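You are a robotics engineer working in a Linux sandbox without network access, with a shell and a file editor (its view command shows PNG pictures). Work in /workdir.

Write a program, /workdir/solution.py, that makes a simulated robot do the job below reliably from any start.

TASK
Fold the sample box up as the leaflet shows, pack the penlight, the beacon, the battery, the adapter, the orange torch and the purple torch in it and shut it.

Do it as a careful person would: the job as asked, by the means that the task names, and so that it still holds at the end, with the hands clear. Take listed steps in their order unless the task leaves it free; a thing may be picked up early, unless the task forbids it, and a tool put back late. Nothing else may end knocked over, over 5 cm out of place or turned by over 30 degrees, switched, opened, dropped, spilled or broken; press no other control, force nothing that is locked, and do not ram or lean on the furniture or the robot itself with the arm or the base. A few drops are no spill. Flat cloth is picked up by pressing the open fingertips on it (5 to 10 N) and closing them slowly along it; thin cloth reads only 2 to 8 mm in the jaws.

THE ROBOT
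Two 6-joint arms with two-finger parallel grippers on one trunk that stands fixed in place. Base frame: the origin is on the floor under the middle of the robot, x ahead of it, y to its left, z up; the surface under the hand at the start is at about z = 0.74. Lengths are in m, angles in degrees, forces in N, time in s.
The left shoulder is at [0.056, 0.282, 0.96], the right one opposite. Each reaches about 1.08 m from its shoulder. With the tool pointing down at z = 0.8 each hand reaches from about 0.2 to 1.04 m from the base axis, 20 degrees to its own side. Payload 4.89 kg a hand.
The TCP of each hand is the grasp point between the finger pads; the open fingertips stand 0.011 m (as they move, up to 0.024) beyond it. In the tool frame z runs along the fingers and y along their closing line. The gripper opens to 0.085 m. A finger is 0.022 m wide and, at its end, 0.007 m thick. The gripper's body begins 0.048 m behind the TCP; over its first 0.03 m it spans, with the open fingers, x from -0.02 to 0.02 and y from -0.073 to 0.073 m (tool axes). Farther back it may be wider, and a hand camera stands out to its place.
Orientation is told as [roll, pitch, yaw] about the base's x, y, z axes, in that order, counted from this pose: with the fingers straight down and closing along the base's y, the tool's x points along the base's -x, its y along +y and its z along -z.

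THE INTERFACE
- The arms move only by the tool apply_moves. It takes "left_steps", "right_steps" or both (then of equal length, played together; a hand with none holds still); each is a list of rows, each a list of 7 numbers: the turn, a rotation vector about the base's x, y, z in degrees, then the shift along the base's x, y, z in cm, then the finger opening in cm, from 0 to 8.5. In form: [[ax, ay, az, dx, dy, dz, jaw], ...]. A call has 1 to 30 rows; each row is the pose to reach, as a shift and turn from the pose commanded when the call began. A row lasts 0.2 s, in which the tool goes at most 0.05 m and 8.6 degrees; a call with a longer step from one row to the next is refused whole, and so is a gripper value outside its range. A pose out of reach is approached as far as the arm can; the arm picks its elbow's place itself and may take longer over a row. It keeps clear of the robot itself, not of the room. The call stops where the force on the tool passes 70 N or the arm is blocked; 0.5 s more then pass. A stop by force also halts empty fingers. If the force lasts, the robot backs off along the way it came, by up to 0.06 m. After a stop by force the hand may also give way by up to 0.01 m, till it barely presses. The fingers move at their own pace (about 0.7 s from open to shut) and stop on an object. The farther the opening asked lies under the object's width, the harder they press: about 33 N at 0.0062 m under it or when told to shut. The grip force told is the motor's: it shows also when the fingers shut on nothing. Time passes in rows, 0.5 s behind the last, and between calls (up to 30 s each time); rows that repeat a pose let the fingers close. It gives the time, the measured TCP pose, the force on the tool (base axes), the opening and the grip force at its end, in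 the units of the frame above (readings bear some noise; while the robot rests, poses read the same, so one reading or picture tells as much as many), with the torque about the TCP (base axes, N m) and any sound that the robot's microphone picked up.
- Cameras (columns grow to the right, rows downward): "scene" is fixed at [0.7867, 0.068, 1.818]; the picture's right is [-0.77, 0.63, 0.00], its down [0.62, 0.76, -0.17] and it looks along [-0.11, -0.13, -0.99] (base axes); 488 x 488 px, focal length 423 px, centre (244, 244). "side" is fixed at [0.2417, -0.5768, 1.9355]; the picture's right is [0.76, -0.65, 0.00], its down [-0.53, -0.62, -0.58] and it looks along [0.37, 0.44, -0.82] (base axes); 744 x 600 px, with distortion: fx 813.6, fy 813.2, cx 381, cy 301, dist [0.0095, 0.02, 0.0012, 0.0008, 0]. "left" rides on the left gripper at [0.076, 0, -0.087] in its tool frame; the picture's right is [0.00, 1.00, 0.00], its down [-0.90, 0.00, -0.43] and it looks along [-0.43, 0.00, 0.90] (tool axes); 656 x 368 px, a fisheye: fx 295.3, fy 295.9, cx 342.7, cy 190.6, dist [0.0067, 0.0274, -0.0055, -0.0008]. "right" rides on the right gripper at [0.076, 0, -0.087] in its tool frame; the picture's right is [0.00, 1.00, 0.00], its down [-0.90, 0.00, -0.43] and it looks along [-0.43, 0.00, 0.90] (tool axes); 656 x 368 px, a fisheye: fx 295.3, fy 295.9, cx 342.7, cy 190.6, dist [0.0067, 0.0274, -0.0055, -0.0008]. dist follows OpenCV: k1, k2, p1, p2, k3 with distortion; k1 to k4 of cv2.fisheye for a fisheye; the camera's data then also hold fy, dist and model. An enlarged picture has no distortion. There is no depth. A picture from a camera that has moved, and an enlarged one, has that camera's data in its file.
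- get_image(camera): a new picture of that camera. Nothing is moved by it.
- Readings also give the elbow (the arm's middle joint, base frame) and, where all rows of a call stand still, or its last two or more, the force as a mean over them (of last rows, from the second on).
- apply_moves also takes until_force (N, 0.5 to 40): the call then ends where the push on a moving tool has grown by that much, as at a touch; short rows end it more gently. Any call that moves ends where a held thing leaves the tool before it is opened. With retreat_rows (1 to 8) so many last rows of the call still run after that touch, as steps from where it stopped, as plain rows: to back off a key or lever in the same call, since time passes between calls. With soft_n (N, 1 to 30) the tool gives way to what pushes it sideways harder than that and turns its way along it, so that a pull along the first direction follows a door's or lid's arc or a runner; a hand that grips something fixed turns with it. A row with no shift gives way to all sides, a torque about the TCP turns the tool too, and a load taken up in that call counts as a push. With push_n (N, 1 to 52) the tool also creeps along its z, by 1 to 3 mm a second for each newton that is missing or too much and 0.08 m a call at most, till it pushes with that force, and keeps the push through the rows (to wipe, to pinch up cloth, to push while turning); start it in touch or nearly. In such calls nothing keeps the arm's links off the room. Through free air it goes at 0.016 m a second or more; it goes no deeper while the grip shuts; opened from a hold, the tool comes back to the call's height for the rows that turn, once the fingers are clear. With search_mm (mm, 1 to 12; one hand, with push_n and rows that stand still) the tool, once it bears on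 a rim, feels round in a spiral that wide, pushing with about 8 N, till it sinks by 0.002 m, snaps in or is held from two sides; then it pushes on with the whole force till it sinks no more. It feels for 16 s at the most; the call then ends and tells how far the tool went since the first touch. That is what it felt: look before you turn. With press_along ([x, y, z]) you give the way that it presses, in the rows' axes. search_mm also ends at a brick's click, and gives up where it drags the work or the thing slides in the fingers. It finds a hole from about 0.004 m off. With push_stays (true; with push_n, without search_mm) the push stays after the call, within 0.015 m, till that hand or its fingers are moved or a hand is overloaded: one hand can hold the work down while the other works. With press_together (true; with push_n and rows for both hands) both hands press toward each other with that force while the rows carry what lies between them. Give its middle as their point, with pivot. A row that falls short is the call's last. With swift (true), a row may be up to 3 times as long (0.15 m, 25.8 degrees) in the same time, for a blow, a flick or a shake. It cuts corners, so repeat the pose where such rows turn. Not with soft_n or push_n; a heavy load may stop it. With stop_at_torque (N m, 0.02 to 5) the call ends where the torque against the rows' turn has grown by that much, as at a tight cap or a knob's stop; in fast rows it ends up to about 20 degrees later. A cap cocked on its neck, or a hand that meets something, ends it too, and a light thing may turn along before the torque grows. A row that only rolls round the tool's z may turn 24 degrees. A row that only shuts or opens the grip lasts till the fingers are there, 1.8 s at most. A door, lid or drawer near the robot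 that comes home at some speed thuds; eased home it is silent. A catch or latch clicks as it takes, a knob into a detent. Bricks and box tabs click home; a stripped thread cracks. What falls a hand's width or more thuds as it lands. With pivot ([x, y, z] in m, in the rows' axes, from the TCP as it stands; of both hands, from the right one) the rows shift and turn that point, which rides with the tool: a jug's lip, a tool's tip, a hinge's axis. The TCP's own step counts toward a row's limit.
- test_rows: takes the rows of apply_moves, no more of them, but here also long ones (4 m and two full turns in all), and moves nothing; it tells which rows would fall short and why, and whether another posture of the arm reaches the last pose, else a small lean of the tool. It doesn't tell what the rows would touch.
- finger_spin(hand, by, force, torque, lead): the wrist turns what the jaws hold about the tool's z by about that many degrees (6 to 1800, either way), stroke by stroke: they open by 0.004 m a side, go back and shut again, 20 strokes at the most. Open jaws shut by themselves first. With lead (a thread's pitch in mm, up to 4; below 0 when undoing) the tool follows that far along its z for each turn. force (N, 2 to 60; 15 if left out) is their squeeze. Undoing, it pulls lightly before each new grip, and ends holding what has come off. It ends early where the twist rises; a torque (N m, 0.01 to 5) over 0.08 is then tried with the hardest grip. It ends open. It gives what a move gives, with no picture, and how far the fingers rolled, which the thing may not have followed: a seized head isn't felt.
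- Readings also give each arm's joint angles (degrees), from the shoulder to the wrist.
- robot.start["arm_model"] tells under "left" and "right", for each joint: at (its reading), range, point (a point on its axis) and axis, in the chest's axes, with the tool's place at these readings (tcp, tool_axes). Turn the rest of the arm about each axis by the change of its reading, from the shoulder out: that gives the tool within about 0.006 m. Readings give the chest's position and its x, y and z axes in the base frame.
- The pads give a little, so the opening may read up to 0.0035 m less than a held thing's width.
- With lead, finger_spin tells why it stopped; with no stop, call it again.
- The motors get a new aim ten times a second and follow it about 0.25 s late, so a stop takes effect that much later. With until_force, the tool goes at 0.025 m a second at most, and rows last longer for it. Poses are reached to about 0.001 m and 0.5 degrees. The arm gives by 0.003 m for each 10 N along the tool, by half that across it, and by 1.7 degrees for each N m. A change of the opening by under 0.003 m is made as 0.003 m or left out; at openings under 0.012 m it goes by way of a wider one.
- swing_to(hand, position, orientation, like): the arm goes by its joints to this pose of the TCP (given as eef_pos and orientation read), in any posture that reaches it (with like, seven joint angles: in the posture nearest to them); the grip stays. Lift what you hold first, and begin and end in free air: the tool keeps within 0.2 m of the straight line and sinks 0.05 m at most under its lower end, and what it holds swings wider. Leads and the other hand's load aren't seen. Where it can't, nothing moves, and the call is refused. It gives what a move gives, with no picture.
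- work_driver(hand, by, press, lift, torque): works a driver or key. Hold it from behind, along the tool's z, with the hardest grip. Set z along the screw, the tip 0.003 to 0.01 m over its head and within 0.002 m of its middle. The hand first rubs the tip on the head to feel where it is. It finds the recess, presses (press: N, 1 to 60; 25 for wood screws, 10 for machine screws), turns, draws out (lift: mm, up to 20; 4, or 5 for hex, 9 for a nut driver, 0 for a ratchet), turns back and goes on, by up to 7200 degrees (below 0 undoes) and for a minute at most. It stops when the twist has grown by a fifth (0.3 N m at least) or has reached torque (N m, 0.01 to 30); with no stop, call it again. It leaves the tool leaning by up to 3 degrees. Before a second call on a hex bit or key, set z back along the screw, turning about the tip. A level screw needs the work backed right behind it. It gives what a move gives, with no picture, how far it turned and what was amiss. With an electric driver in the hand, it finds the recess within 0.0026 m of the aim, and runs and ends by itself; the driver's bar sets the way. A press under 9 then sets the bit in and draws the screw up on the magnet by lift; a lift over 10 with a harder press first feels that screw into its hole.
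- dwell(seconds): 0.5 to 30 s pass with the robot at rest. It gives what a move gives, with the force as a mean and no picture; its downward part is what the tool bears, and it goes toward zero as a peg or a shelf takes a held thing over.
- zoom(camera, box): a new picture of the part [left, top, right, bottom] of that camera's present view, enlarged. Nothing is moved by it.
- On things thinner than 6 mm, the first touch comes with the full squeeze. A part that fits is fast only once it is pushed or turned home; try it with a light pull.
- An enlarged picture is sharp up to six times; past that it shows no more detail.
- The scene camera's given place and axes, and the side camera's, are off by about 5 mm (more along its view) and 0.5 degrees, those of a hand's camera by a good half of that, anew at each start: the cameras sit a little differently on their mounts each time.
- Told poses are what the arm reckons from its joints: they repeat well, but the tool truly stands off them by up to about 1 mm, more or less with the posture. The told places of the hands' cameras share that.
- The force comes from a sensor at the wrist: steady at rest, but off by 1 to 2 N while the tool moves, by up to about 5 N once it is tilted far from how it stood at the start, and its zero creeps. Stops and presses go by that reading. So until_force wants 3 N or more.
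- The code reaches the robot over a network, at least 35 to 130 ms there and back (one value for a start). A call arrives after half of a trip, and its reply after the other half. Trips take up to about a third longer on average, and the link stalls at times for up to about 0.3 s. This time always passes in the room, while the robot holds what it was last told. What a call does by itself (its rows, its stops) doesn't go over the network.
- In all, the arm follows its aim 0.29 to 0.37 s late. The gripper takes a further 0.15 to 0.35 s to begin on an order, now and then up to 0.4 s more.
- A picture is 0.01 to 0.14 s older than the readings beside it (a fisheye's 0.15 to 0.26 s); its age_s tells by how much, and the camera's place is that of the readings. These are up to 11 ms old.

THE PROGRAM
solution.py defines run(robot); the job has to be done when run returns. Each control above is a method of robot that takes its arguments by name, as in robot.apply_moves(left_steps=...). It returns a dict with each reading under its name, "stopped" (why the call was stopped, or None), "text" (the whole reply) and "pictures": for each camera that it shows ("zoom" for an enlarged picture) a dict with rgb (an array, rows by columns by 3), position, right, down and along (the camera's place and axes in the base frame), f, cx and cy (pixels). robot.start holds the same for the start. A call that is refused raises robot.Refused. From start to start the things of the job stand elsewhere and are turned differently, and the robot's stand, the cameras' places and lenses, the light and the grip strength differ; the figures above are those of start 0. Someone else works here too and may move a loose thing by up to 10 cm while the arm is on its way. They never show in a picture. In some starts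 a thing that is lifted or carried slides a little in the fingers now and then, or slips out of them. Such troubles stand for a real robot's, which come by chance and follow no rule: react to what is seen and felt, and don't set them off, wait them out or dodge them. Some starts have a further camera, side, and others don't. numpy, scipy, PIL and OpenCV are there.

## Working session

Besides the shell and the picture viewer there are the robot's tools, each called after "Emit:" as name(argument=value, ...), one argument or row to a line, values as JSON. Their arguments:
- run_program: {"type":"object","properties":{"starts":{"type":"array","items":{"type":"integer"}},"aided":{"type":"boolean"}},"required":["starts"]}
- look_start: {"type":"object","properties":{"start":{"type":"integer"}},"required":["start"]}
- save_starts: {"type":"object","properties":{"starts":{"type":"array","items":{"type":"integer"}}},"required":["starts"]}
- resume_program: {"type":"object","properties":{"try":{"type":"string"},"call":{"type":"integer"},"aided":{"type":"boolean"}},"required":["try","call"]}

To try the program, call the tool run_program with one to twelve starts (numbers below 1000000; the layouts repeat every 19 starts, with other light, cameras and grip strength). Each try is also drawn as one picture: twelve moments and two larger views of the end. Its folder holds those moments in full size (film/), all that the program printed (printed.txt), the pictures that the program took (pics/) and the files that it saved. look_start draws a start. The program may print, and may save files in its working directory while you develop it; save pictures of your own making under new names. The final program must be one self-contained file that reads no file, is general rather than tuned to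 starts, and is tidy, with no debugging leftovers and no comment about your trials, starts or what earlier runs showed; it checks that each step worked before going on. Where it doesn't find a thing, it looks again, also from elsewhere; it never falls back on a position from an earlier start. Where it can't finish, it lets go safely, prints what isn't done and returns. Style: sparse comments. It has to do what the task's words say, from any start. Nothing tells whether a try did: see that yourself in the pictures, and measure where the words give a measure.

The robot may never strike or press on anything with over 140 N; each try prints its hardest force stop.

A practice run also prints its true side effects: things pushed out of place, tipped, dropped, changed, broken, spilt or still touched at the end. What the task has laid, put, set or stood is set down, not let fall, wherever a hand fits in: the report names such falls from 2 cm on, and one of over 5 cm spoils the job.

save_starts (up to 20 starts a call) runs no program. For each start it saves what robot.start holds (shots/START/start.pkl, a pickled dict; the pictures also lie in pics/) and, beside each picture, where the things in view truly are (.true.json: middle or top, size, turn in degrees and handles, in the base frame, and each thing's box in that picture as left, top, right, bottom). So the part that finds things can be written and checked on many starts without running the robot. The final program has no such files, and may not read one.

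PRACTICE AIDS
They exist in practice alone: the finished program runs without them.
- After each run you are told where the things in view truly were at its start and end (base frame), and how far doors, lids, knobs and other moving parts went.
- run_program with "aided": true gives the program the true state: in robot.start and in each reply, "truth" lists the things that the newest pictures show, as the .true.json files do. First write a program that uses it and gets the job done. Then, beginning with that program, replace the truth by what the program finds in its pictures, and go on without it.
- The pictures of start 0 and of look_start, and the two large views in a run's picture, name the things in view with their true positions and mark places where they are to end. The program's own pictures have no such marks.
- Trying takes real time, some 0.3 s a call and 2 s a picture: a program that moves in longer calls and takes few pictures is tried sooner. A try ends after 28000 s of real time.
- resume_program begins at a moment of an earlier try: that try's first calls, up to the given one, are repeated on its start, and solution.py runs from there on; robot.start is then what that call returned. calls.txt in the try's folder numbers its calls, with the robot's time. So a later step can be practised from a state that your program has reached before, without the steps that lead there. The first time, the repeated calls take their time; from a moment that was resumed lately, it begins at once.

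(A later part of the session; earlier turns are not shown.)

View /workdir/tmp/a.png

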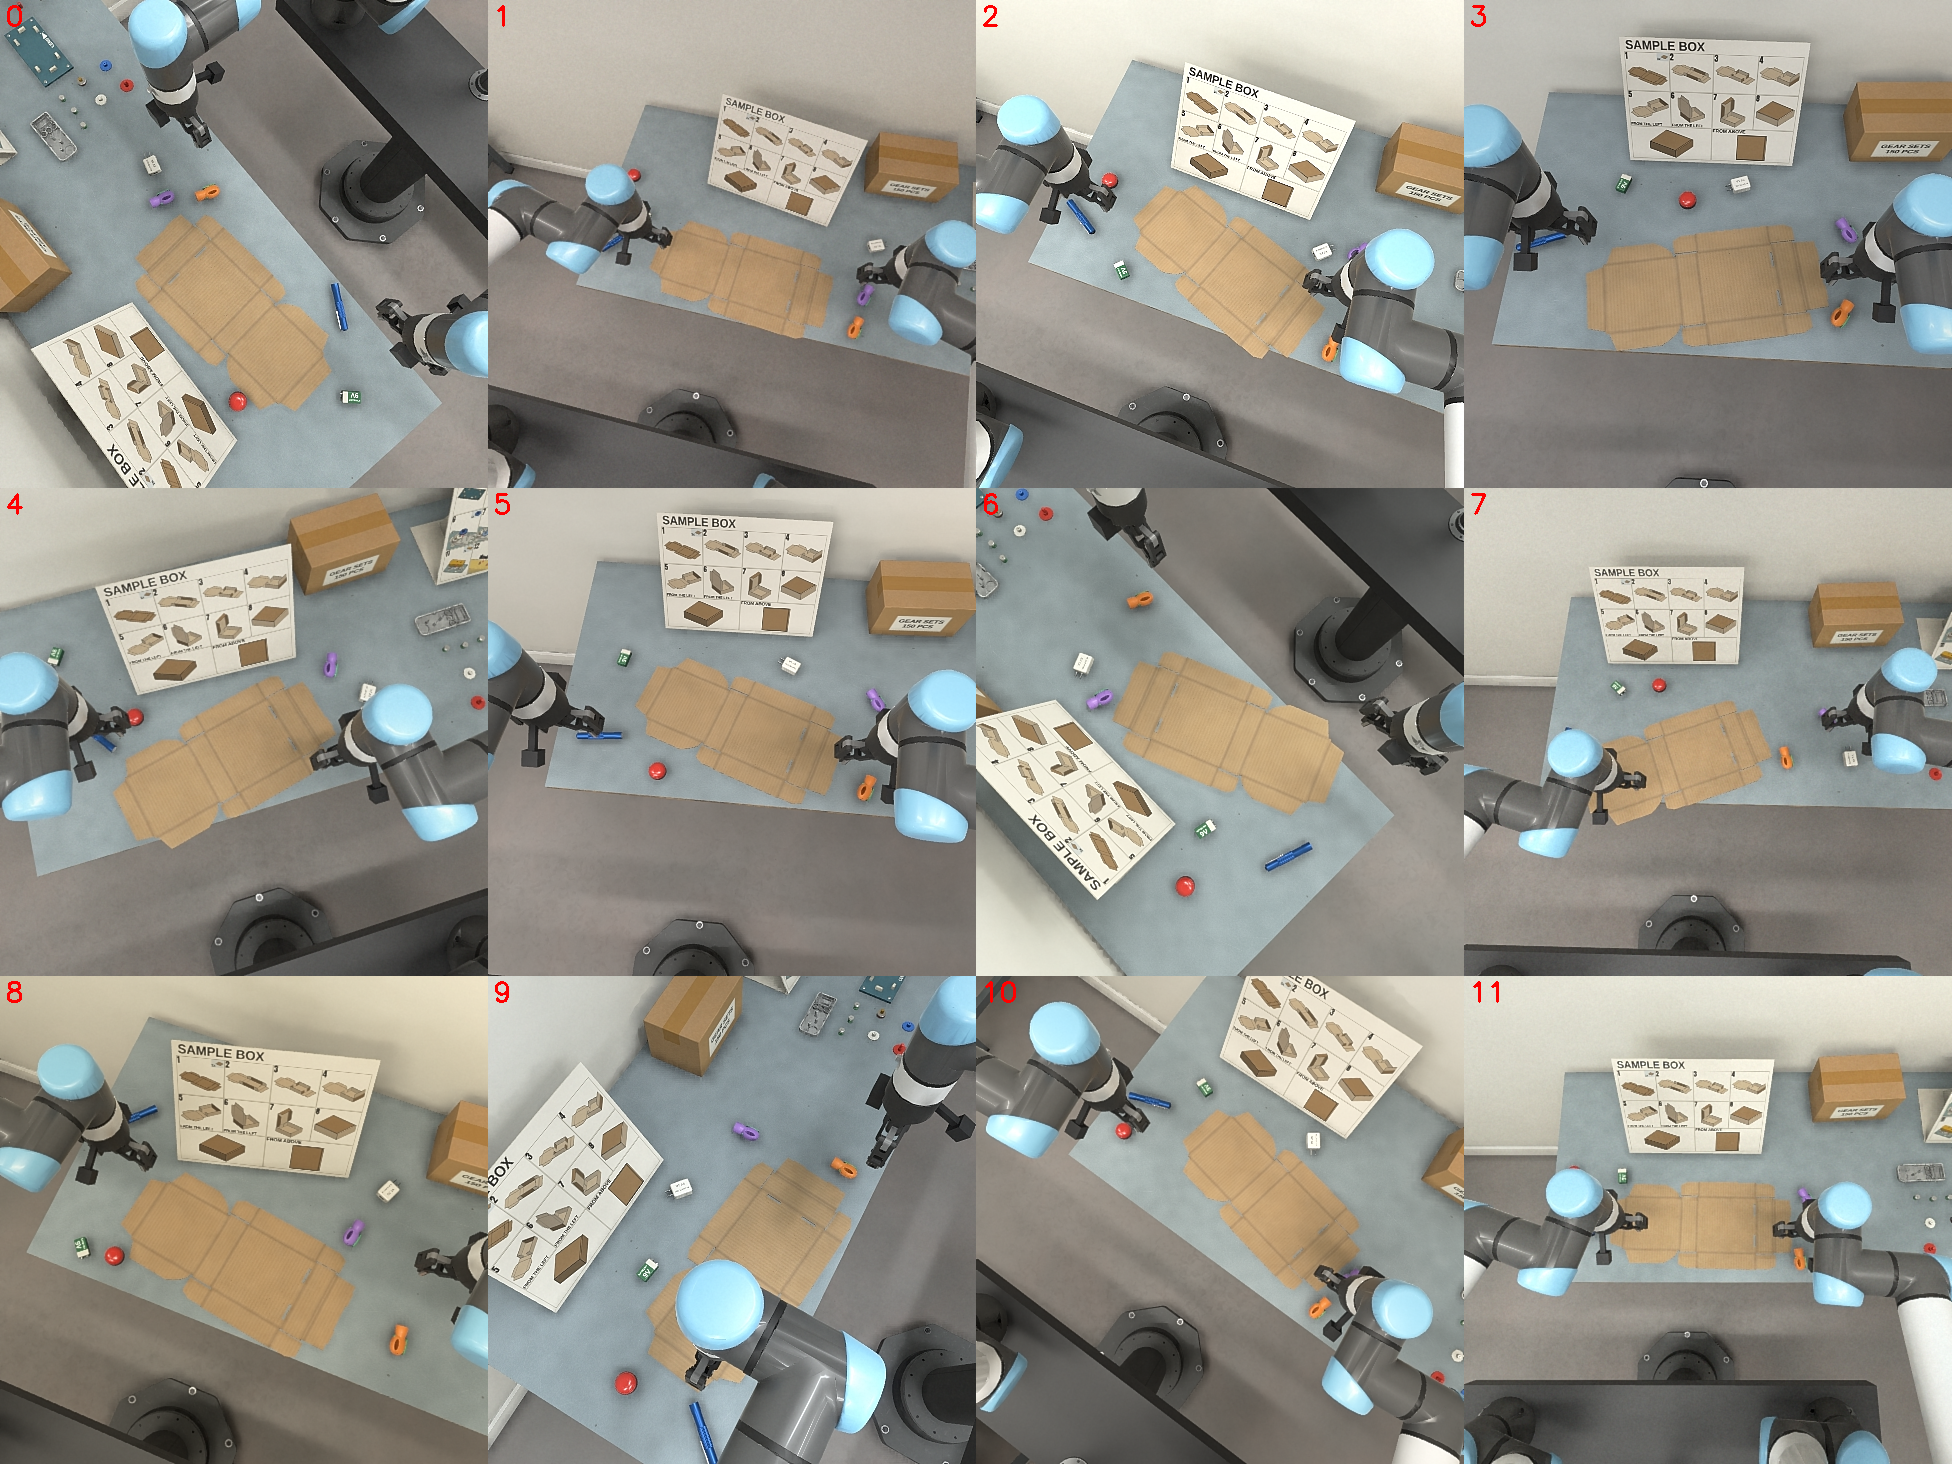

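View /workdir/tmp/b.png

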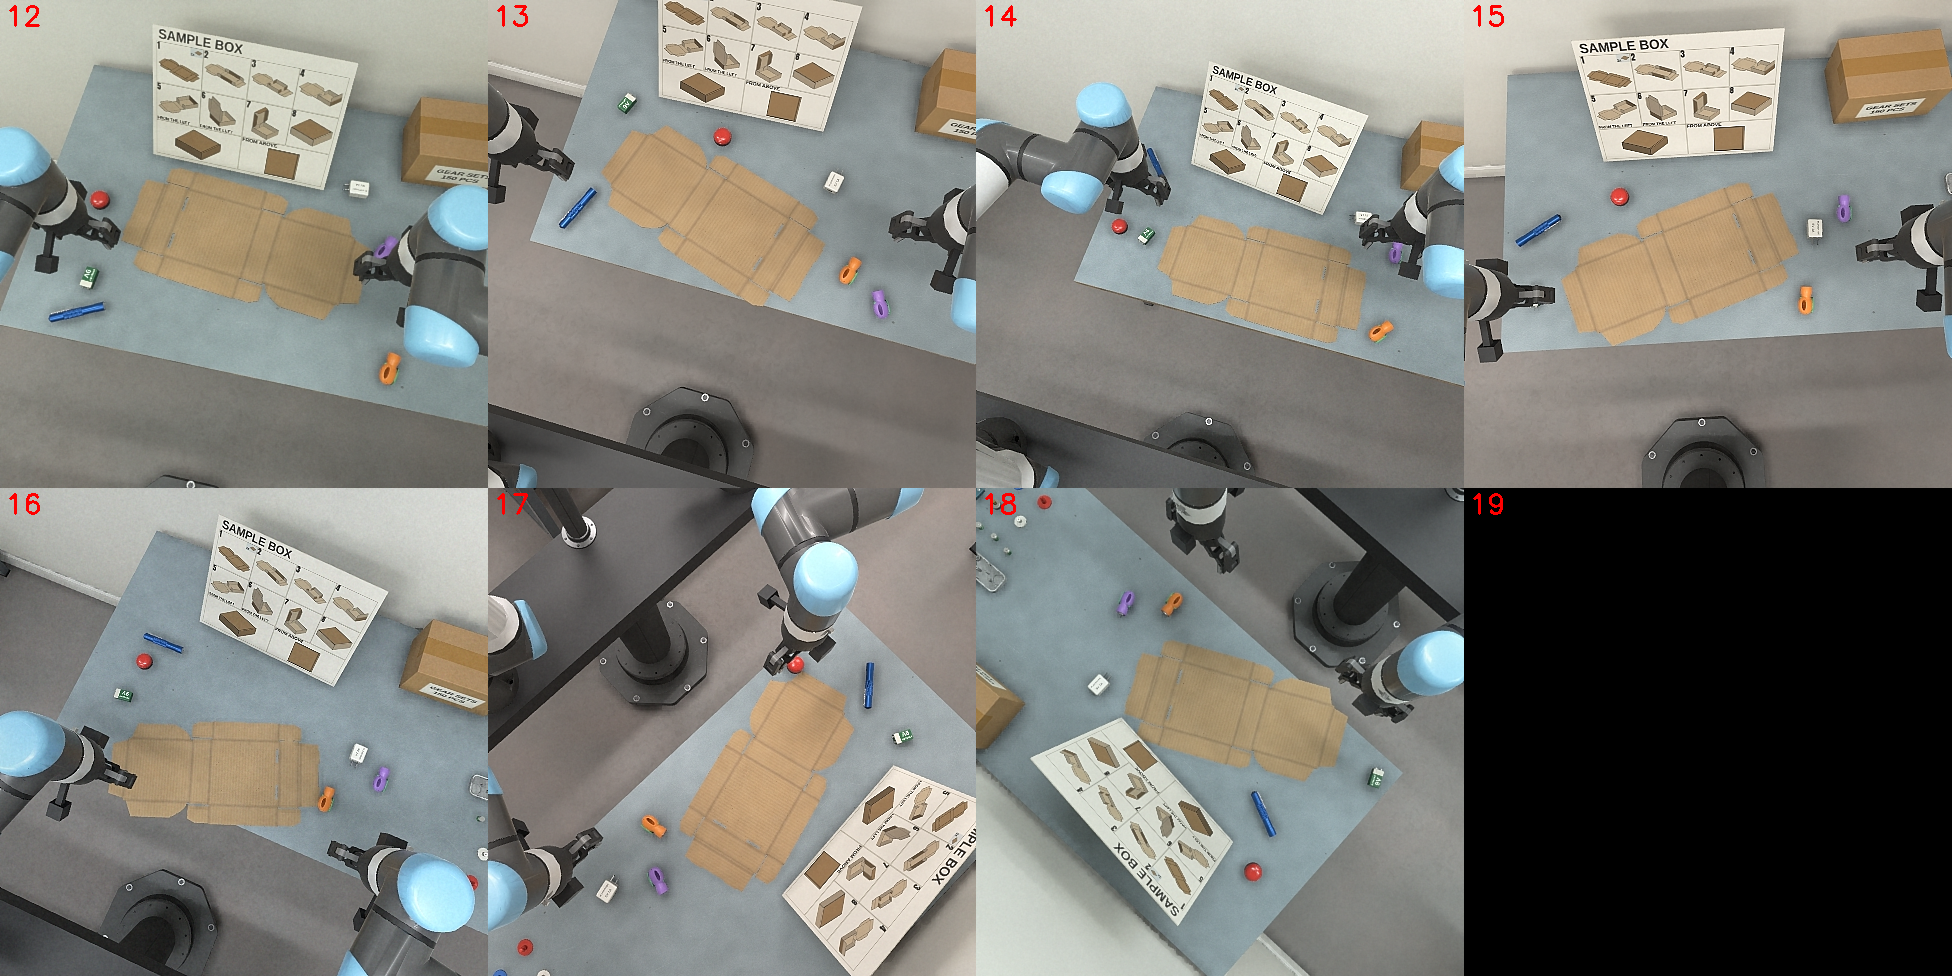

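```bash
cd /workdir; cat > solution.py <<'EOF'
import numpy as np, cv2, json
def save(name, pic):
    cv2.imwrite(name+'.png', pic['rgb'][:,:,::-1])
    json.dump({k:(v.tolist() if hasattr(v,'tolist') else v) for k,v in pic.items() if k!='rgb'}, open(name+'.json','w'))
def run(robot):
    print(dir(robot))
    print(json.dumps(robot.start.get('truth')))
    r = robot.apply_moves(left_steps=[[0,0,0,0,i*2,0,8.5] for i in range(1,8)], right_steps=[[0,0,0,0,-i*2,0,8.5] for i in range(1,8)])
    print(r['text']); print(r.keys()); print(r['pictures'].keys())
    for n,b in dict(l=[150,30,350,175], l1=[155,50,255,130], l2=[245,50,345,130], b=[115,205,375,365], b1=[115,215,235,355], b2=[215,215,375,355], b3=[290,220,370,300], b4=[290,270,370,350], b5=[180,220,260,300]).items():
        r = robot.zoom(camera='scene', box=b)
        save('z_'+n, r['pictures']['zoom'])
        print(r['text'])
EOF
```

```text
(no output)
```

Emit:
run_program(
  starts=[3],
  aided=true,
)

```text
start 3: the program ran to its end; ended at 3 s after 10 calls; force stops 0; side effects: none; picture: runs/002_start3/film.png
truly, at the start (base frame, m): sample box middle [0.706, -0.067, 0.741], turned 10.0 degrees; penlight middle [0.785, 0.412, 0.749], turned -69.0 degrees; sample box inside top [0.706, -0.066, 0.743], turned 10.0 degrees; beacon middle [0.911, 0.068, 0.753], turned 17.0 degrees; battery middle [0.951, 0.232, 0.748], turned -19.0 degrees; adapter middle [0.958, -0.056, 0.751], turned 109.0 degrees; torch middle [0.641, -0.299, 0.751], turned -34.0 degrees; torch middle [0.847, -0.324, 0.751], turned 33.0 degrees; sample box left front ear middle [0.617, -0.202, 0.741], turned to -0.0 degrees (shut 90.0, open 0.0); sample box inner wall middle [0.735, -0.237, 0.741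], turned to 0.0 degrees (shut 90.0, open 0.0); sample box wall top middle [0.731, -0.209, 0.741], turned to -0.0 degrees (shut 90.0, open 0.0); sample box front wall middle [0.726, -0.182, 0.741], turned to -0.0 degrees (shut 90.0, open 0.0); sample box lid flap middle [0.648, 0.261, 0.741], turned to 0.0 degrees (shut 90.0, open 0.0); sample box left side middle [0.596, -0.087, 0.741], turned to 0.0 degrees (shut 90.0, open 0.0); sample box lid middle [0.667, 0.156, 0.741], turned to 0.0 degrees (shut 90.0, open 0.0); sample box right lid wing middle [0.766, 0.177, 0.741], turned to 0.0 degrees (shut 90.0, open 0.0)
truly, at the end (base frame, m): sample box middle [0.706, -0.067, 0.741], turned 10.0 degrees; penlight middle [0.785, 0.412, 0.749], turned -69.0 degrees; sample box inside top [0.706, -0.066, 0.743], turned 10.0 degrees; beacon middle [0.911, 0.068, 0.753], turned 17.0 degrees; battery middle [0.951, 0.232, 0.748], turned -19.0 degrees; adapter middle [0.958, -0.056, 0.751], turned 109.0 degrees; torch middle [0.641, -0.299, 0.751], turned -34.0 degrees; torch middle [0.847, -0.324, 0.751], turned 33.0 degrees; sample box inner wall middle [0.735, -0.237, 0.741], turned to 0.0 degrees (shut 90.0, open 0.0); sample box left front ear middle [0.617, -0.202, 0.741], turned to -0.0 degrees (shut 90.0, open 0.0); sample box wall top middle [0.731, -0.209, 0.741], turned to -0.0 degrees (shut 90.0, open 0.0); sample box lid flap middle [0.648, 0.261, 0.741], turned to 0.0 degrees (shut 90.0, open 0.0); sample box front wall middle [0.726, -0.182, 0.741], turned to -0.0 degrees (shut 90.0, open 0.0); red gear middle [0.635, -0.675, 0.752], turned -90.0 degrees; sample box right lid wing middle [0.766, 0.177, 0.741], turned to 0.0 degrees (shut 90.0, open 0.0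); sample box lid middle [0.667, 0.156, 0.741], turned to 0.0 degrees (shut 90.0, open 0.0)
truly, parts that move: sample box left front ear turns from 90 (shut) to 0 (open) degrees: -0 at the start, -0 to -0 on the way, -0 at the end; sample box inner wall turns from 90 (shut) to 0 (open) degrees: 0 at the start, 0 to 0 on the way, 0 at the end; sample box wall top turns from 90 (shut) to 0 (open) degrees: -0 at the start, -0 to -0 on the way, -0 at the end; sample box front wall turns from 90 (shut) to 0 (open) degrees: -0 at the start, -0 to -0 on the way, -0 at the end; sample box lid flap turns from 90 (shut) to 0 (open) degrees: 0 at the start, 0 to 0 on the way, 0 at the end; sample box left side turns from 90 (shut) to 0 (open) degrees: 0 at the start, 0 to 0 on the way, 0 at the end; sample box lid turns from 90 (shut) to 0 (open) degrees: 0 at the start, 0 to 0 on the way, 0 at the end; sample box right lid wing turns from 90 (shut) to 0 (open) degrees: 0 at the start, 0 to 0 on the way, 0 at the end
 "handles": [[0.646, 0.274, 0.741]], "moves": "turns", "axis": [0.98, 0.17, 0.0], "pivot": [0.652, 0.241, 0.741], "now": 0.0, "shut_open": [90.0, 0.0]}, {"name": "sample box left side", "centre": [0.596, -0.087, 0.741], "moves": "turns", "axis": [-0.17, 0.98, 0.0], "pivot": [0.621, -0.082, 0.741], "now": 0.0, "shut_open": [90.0, 0.0]}, {"name": "sample box lid", "centre": [0.667, 0.156, 0.741], "moves": "turns", "axis": [0.98, 0.17, 0.0], "pivot": [0.682, 0.071, 0.741], "now": 0.0, "shut_open": [90.0, 0.0]}, {"name": "sample box right lid wing", "centre": [0.766, 0.177, 0.741], "handles": [[0.777, 0.19, 0.741]], "moves": "turns", "axis": [0.17, -0.98, 0.0], "pivot": [0.747, 0.171, 0.741], "now": 0.0, "shut_open": [90.0, 0.0]}]
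time: 2.2
left_eef_pos: [0.6694, 0.3938, 1.0657]
left_orientation: [-0.1, 0.0, 0.0]
left_contact_force: [0.4, -0.8, 0.1]
left_ft_torque: [0.11, 0.05, 0.0]
left_opening: 0.0852
left_gripper_force: 0.0
left_joint angles: [-10.3, 14.8, 0.0, 84.5, 99.2, 89.9, -10.3]
left_elbow: [0.1681, 0.4318, 1.3709]
right_eef_pos: [0.6336, -0.3939, 1.0225]
right_orientation: [0.1, 0.0, 0.0]
right_contact_force: [0.3, 0.5, -0.2]
right_ft_torque: [-0.06, 0.05, -0.01]
right_opening: 0.0852
right_gripper_force: 0.0
right_joint angles: [-10.9, 11.3, 0.0, 95.4, 106.6, 89.9, -10.9]
right_elbow: [0.1431, -0.4288, 1.3771]
left joints allow a turn about the tool's z of: [160.0, -180.0]
right joints allow a turn about the tool's z of: [180.0, -160.0]
chest position: [-0.0, -0.0001, 0.9601]
chest axes: [[1.0, 0.0, 0.0], [0.0, 1.0, 0.0], [0.0, 0.0, 1.0]]
dict_keys(['stopped', 'text', 'time', 'left_eef_pos', 'left_orientation', 'left_contact_force', 'left_ft_torque', 'left_opening', 'left_gripper_force', 'left_joint angles', 'left_elbow', 'right_eef_pos', 'right_orientation', 'right_contact_force', 'right_ft_torque', 'right_opening', 'right_gripper_force', 'right_joint angles', 'right_elbow', "left joints allow a turn about the tool's z of", "right joints allow a turn about the tool's z of", 'chest position', 'chest axes', 'truth', 'pictures'])
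dict_keys([])
2.44 times; it has an f, cx and cy of its own
4.88 times; it has an f, cx and cy of its own
4.88 times; it has an f, cx and cy of its own
1.88 times; it has an f, cx and cy of its own
3.49 times; it has an f, cx and cy of its own
3.05 times; it has an f, cx and cy of its own
6.10 times; it has an f, cx and cy of its own
6.10 times; it has an f, cx and cy of its own
6.10 times; it has an f, cx and cy of its own
```

```bash
cd /workdir; ls -R runs/002_start3 | head -60; head -c 600 runs/002_start3/printed.txt; cat runs/002_start3/calls.txt
```

```text
runs/002_start3:
calls.txt
film
film.png
pics
printed.txt
solution.py
z_b.json
z_b.png
z_b1.json
z_b1.png
z_b2.json
z_b2.png
z_b3.json
z_b3.png
z_b4.json
z_b4.png
z_b5.json
z_b5.png
z_l.json
z_l.png
z_l1.json
z_l1.png
z_l2.json
z_l2.png

runs/002_start3/film:
00_0s.png
01_0s.png
02_0s.png
03_0s.png
04_0s.png
05_0s.png
06_3s.png
07_3s.png
08_3s.png
09_3s.png
10_3s.png
11_3s.png

runs/002_start3/pics:
000_left.json
000_left.png
000_right.json
000_right.png
000_scene.json
000_scene.png
000_side.json
000_side.png
002_zoom.json
002_zoom.png
003_zoom.json
003_zoom.png
004_zoom.json
004_zoom.png
005_zoom.json
005_zoom.png
006_zoom.json
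006_zoom.png
007_zoom.json
['Refused', '__class__', '__delattr__', '__dict__', '__dir__', '__doc__', '__eq__', '__firstlineno__', '__format__', '__ge__', '__getattr__', '__getattribute__', '__getstate__', '__gt__', '__hash__', '__init__', '__init_subclass__', '__le__', '__lt__', '__module__', '__ne__', '__new__', '__reduce__', '__reduce_ex__', '__repr__', '__setattr__', '__sizeof__', '__static_attributes__', '__str__', '__subclasshook__', '__weakref__', '_answer', '_n', 'start']
[{"name": "sample box", "centre": [0.706, -0.067, 0.741], "size": [0.173, 0.183, 0.003], "yaw": 10.0, "tilt": 0, "foot_top_z": [0.74, 0.743]}, 1 2.2 s apply_moves
2 2.2 s zoom
3 2.3 s zoom
4 2.4 s zoom
5 2.5 s zoom
6 2.6 s zoom
7 2.7 s zoom
8 2.8 s zoom
9 2.9 s zoom
10 3.0 s zoom
```

View /workdir/runs/002_start3/film.png

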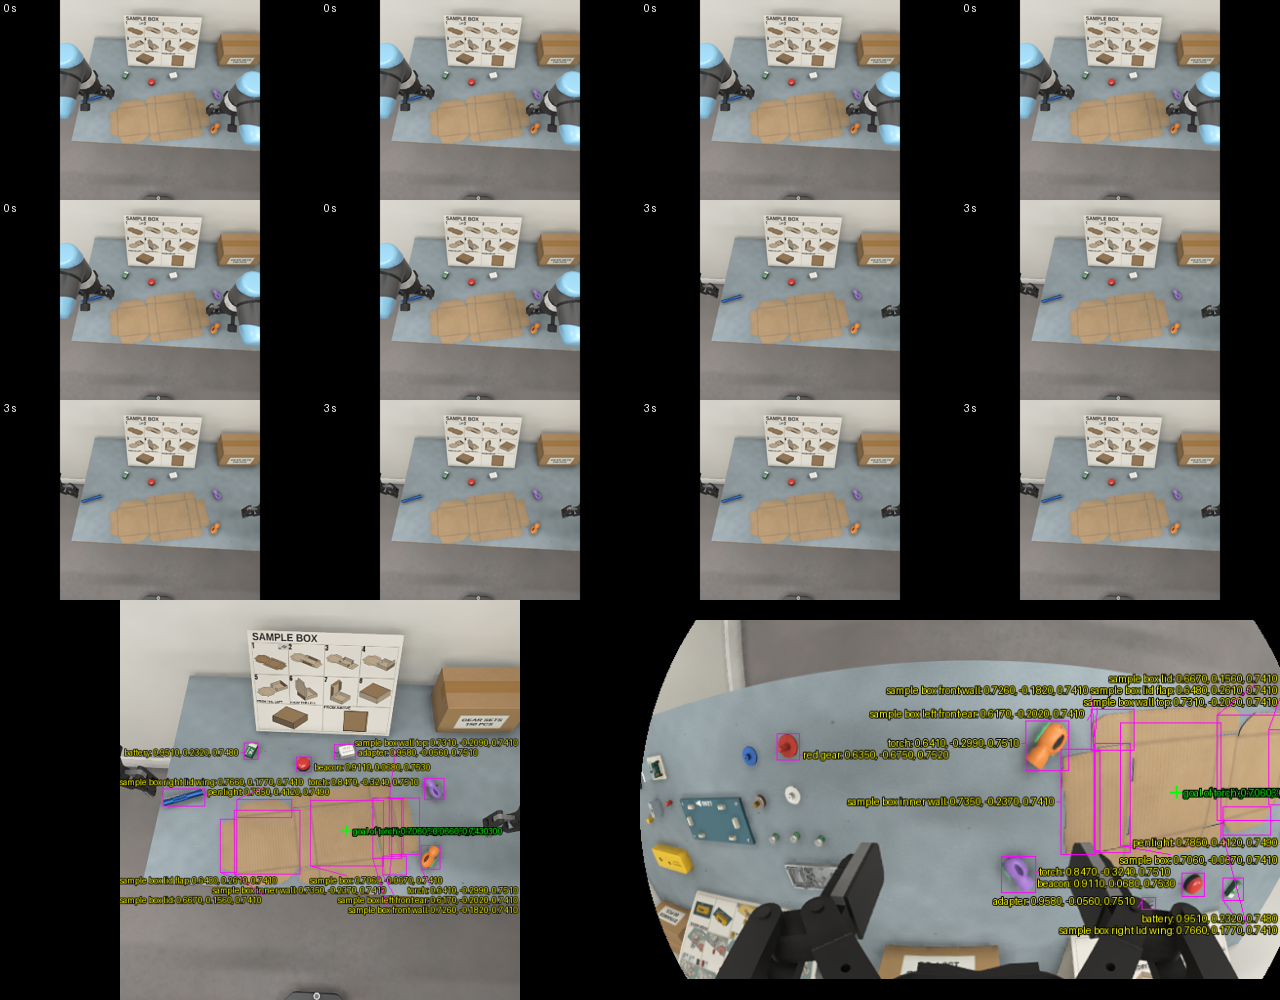

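```bash
cd /workdir/runs/002_start3; python3 -c "
import cv2, numpy as np
def L(n,s): 
    im=cv2.imread('z_'+n+'.png'); print(n, im.shape); return cv2.resize(im,None,fx=s,fy=s,interpolation=cv2.INTER_CUBIC)
cv2.imwrite('/workdir/tmp/a.png',np.hstack([L('l1',2),L('l2',2)]))
cv2.imwrite('/workdir/tmp/b.png',L('b',3))
cv2.imwrite('/workdir/tmp/c.png',np.hstack([L('b3',1.3),L('b4',1.3),L('b5',1.3)]))
"
```

```text
l1 (488, 488, 3)
l2 (488, 488, 3)
b (488, 488, 3)
b3 (488, 488, 3)
b4 (488, 488, 3)
b5 (488, 488, 3)
```

View /workdir/tmp/a.png

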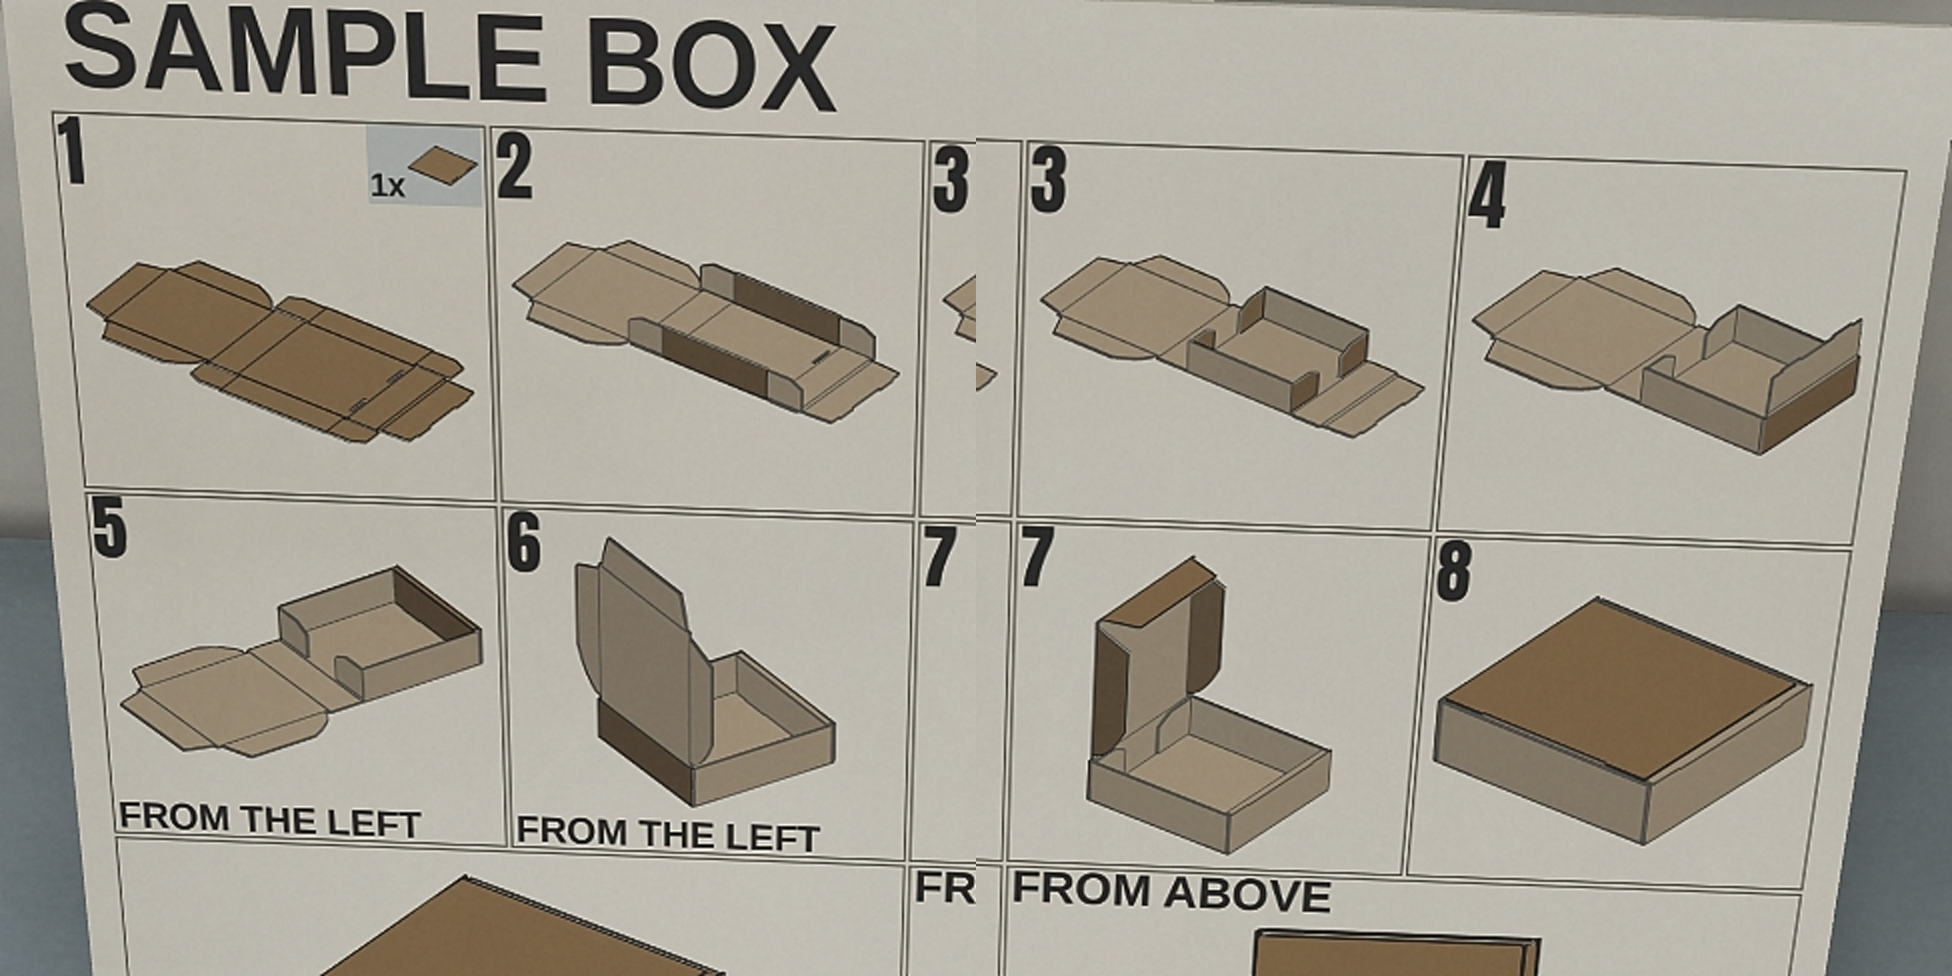

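View /workdir/tmp/b.png

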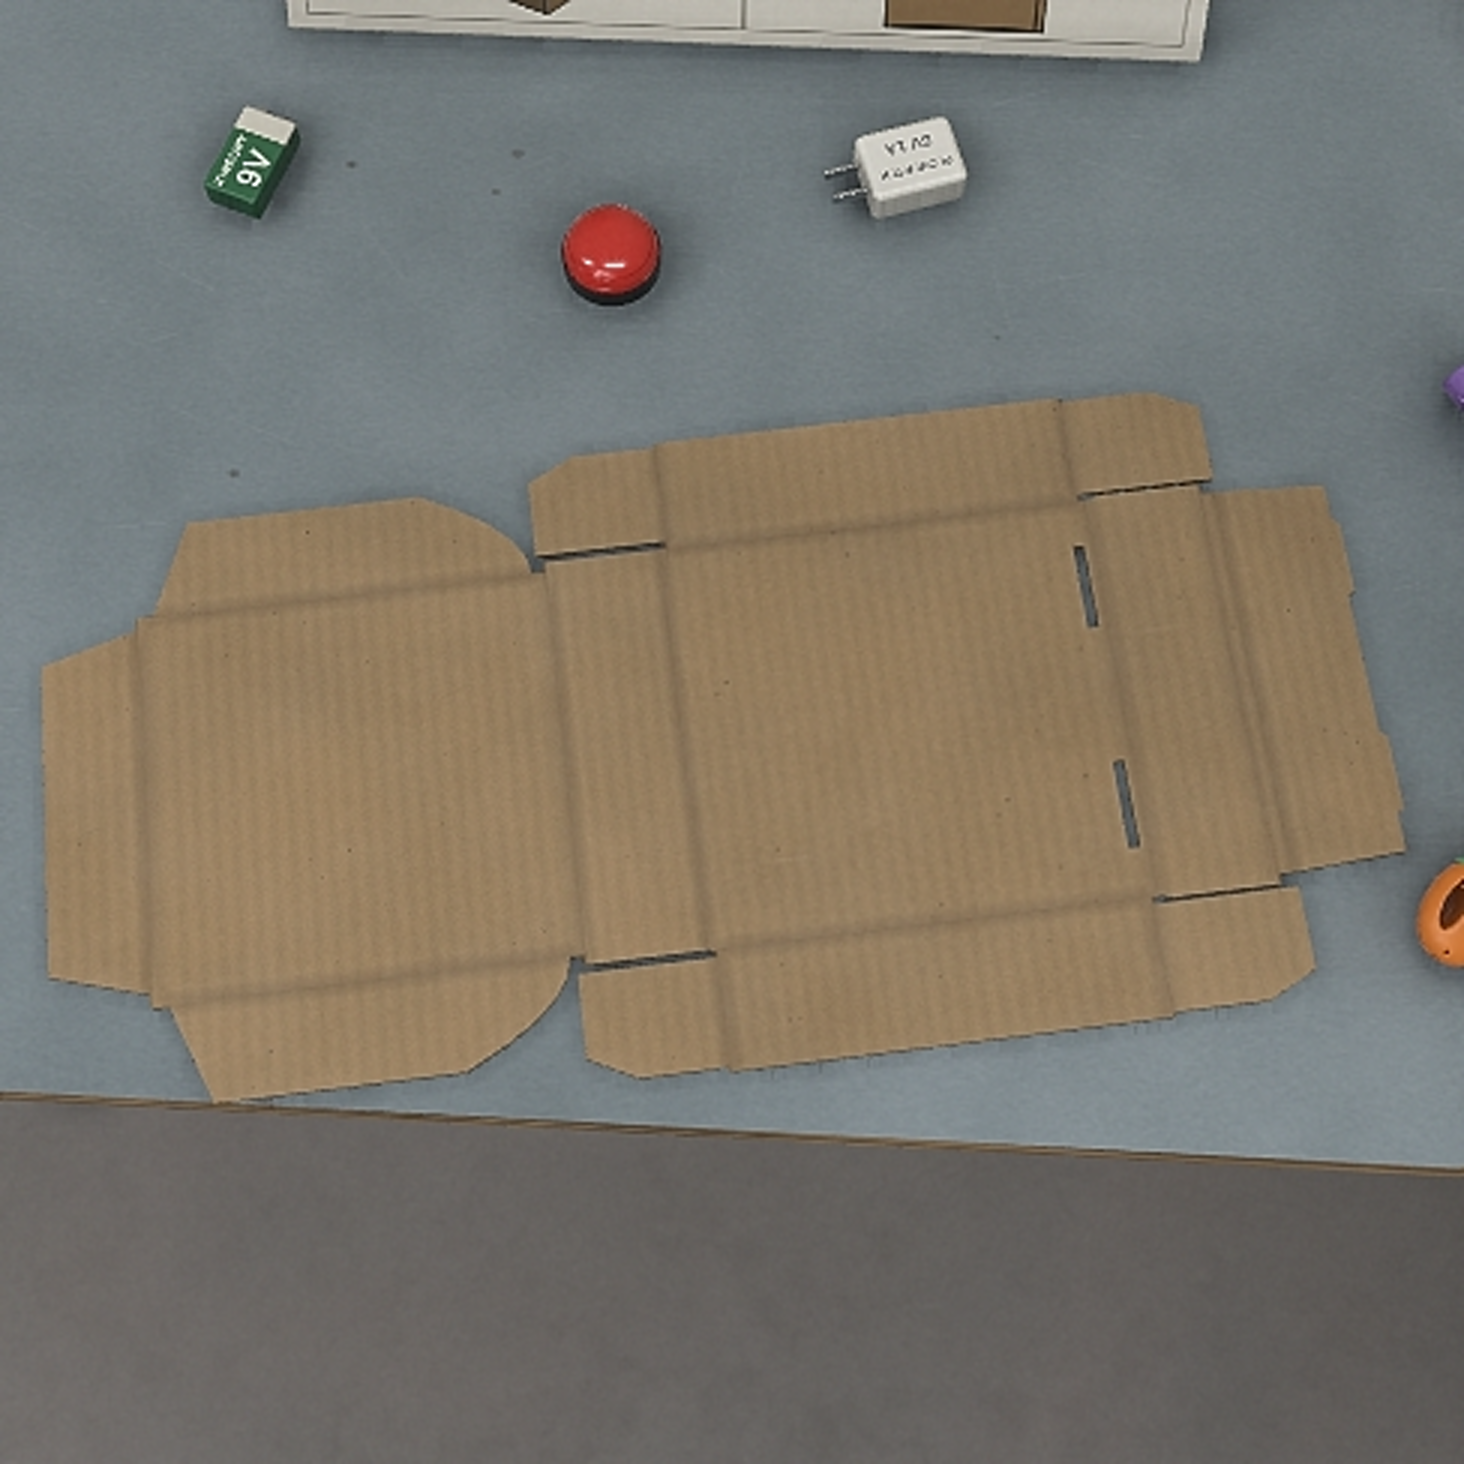

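View /workdir/tmp/c.png

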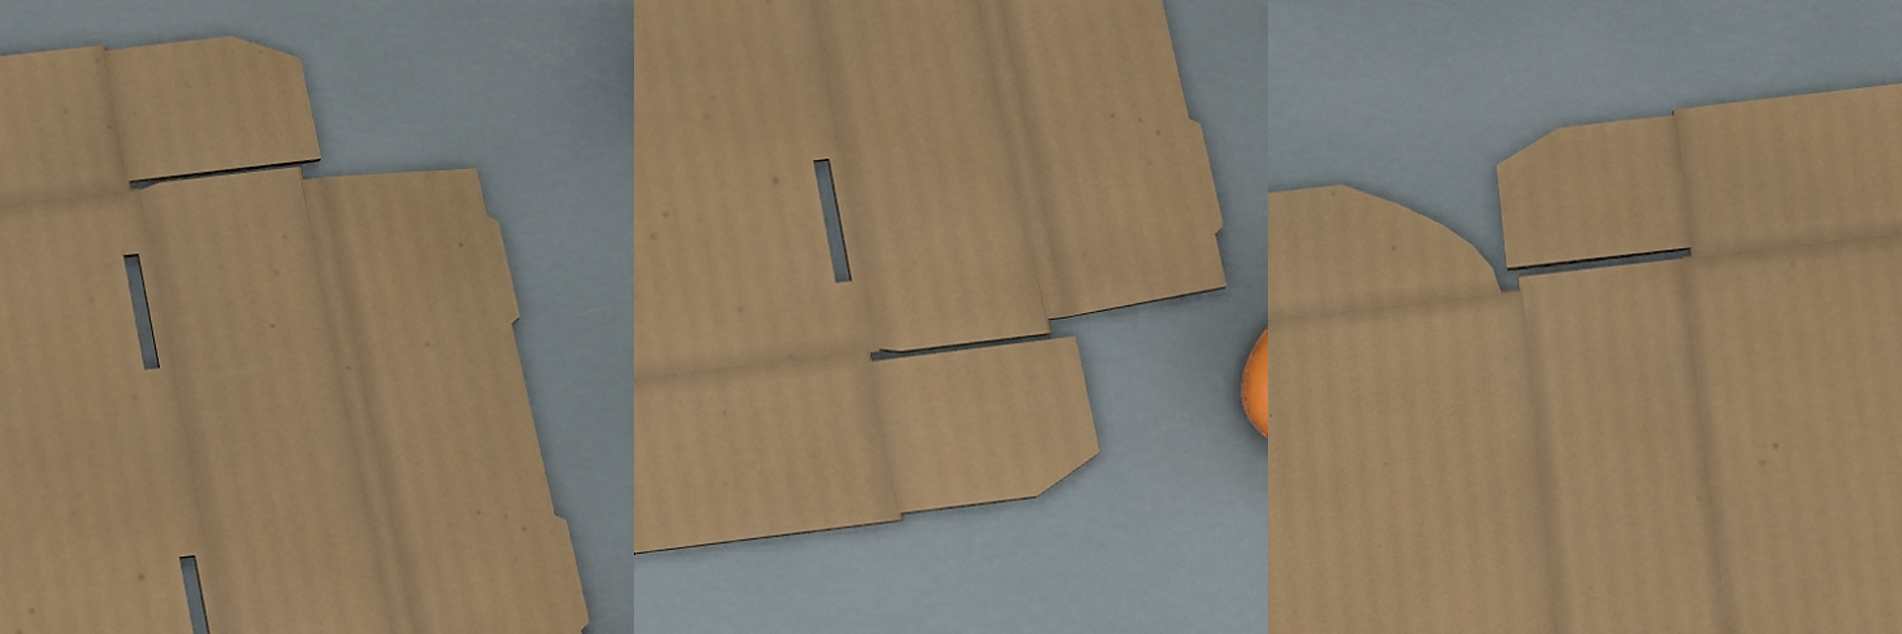

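```bash
cd /workdir; cat > tmp/geo.py <<'EOF'
import json, numpy as np, glob, collections
acc=collections.defaultdict(lambda: collections.defaultdict(list))
for i in range(19):
    seen={}
    for f in glob.glob(f'shots/{i}/pics/*.true.json'):
        for t in json.load(open(f))['things']: seen[t['name']]=t
    b=seen['sample box']; c=np.array(b['centre']); 
    # yaw from far parts
    far=seen.get('sample box lid flap') or seen.get('sample box lid')
    d=np.array(far['centre'])-c; yaw=np.arctan2(d[1],d[0])-np.pi/2
    R=np.array([[np.cos(yaw),np.sin(yaw),0],[-np.sin(yaw),np.cos(yaw),0],[0,0,1]])
    for n,t in seen.items():
        if n.startswith('sample box'):
            for k in ('centre','pivot','top'):
                if k in t: acc[n][k].append(R@(np.array(t[k])-c))
            if 'handles' in t: acc[n]['handles'].append(R@(np.array(t['handles'][0])-c))
            if 'axis' in t: acc[n]['axis'].append(R@np.array(t['axis']))
np.set_printoptions(precision=4,suppress=True)
for n in sorted(acc):
    print(n, {k:(np.round(np.mean(v,0),4).tolist(), len(v)) for k,v in acc[n].items()})
EOF
python3 tmp/geo.py
cat > tmp/rect.py <<'EOF'
import json,cv2,numpy as np
d='runs/002_start3/'
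c=np.array([0.706,-0.067]); yaw=np.radians(10.05)
ex=np.array([np.cos(yaw),np.sin(yaw)]); ey=np.array([-np.sin(yaw),np.cos(yaw)])
s=0.0003
X=np.arange(0.16,-0.16,-s); Y=np.arange(0.38,-0.22,-s)
xx,yy=np.meshgrid(X,Y,indexing='ij')
P=np.dstack([c[0]+xx*ex[0]+yy*ey[0], c[1]+xx*ex[1]+yy*ey[1], np.full_like(xx,0.743)])
out=None
for n in ['b','b1','b2','b3','b4','b5']:
    im=cv2.imread(d+f'z_{n}.png'); j=json.load(open(d+f'z_{n}.json'))
    q=P-np.array(j['position']); z=q@np.array(j['along'])
    u=j['cx']+j['f']*(q@np.array(j['right']))/z; v=j['cy']+j['f']*(q@np.array(j['down']))/z
    w=cv2.remap(im,(u-.5).astype(np.float32),(v-.5).astype(np.float32),cv2.INTER_CUBIC)
    ok=(u>2)&(u<485)&(v>2)&(v<485)
    if out is None: out=w
    out[ok]=w[ok]
cv2.imwrite('tmp/rect_raw.png',out)
for x in np.arange(-0.15,0.16,0.05):
    r=int((0.16-x)/s); cv2.line(out,(0,r),(30,r),(0,0,255),1); cv2.putText(out,f'{x:.2f}',(32,r+5),0,0.6,(0,0,255),1)
for y in np.arange(-0.2,0.38,0.05):
    r=int((0.38-y)/s); cv2.line(out,(r,0),(r,30),(0,0,255),1); cv2.putText(out,f'{y:.2f}',(r+2,25),0,0.6,(0,0,255),1)
cv2.imwrite('tmp/a.png',out); print(out.shape)
EOF
python3 tmp/rect.py
```

```text
(1067, 2000, 3)Traceback (most recent call last):
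  File "/workdir/tmp/geo.py", line 10, in <module>
    d=np.array(far['centre'])-c; yaw=np.arctan2(d[1],d[0])-np.pi/2
               ~~~^^^^^^^^^^
TypeError: 'NoneType' object is not subscriptable
```

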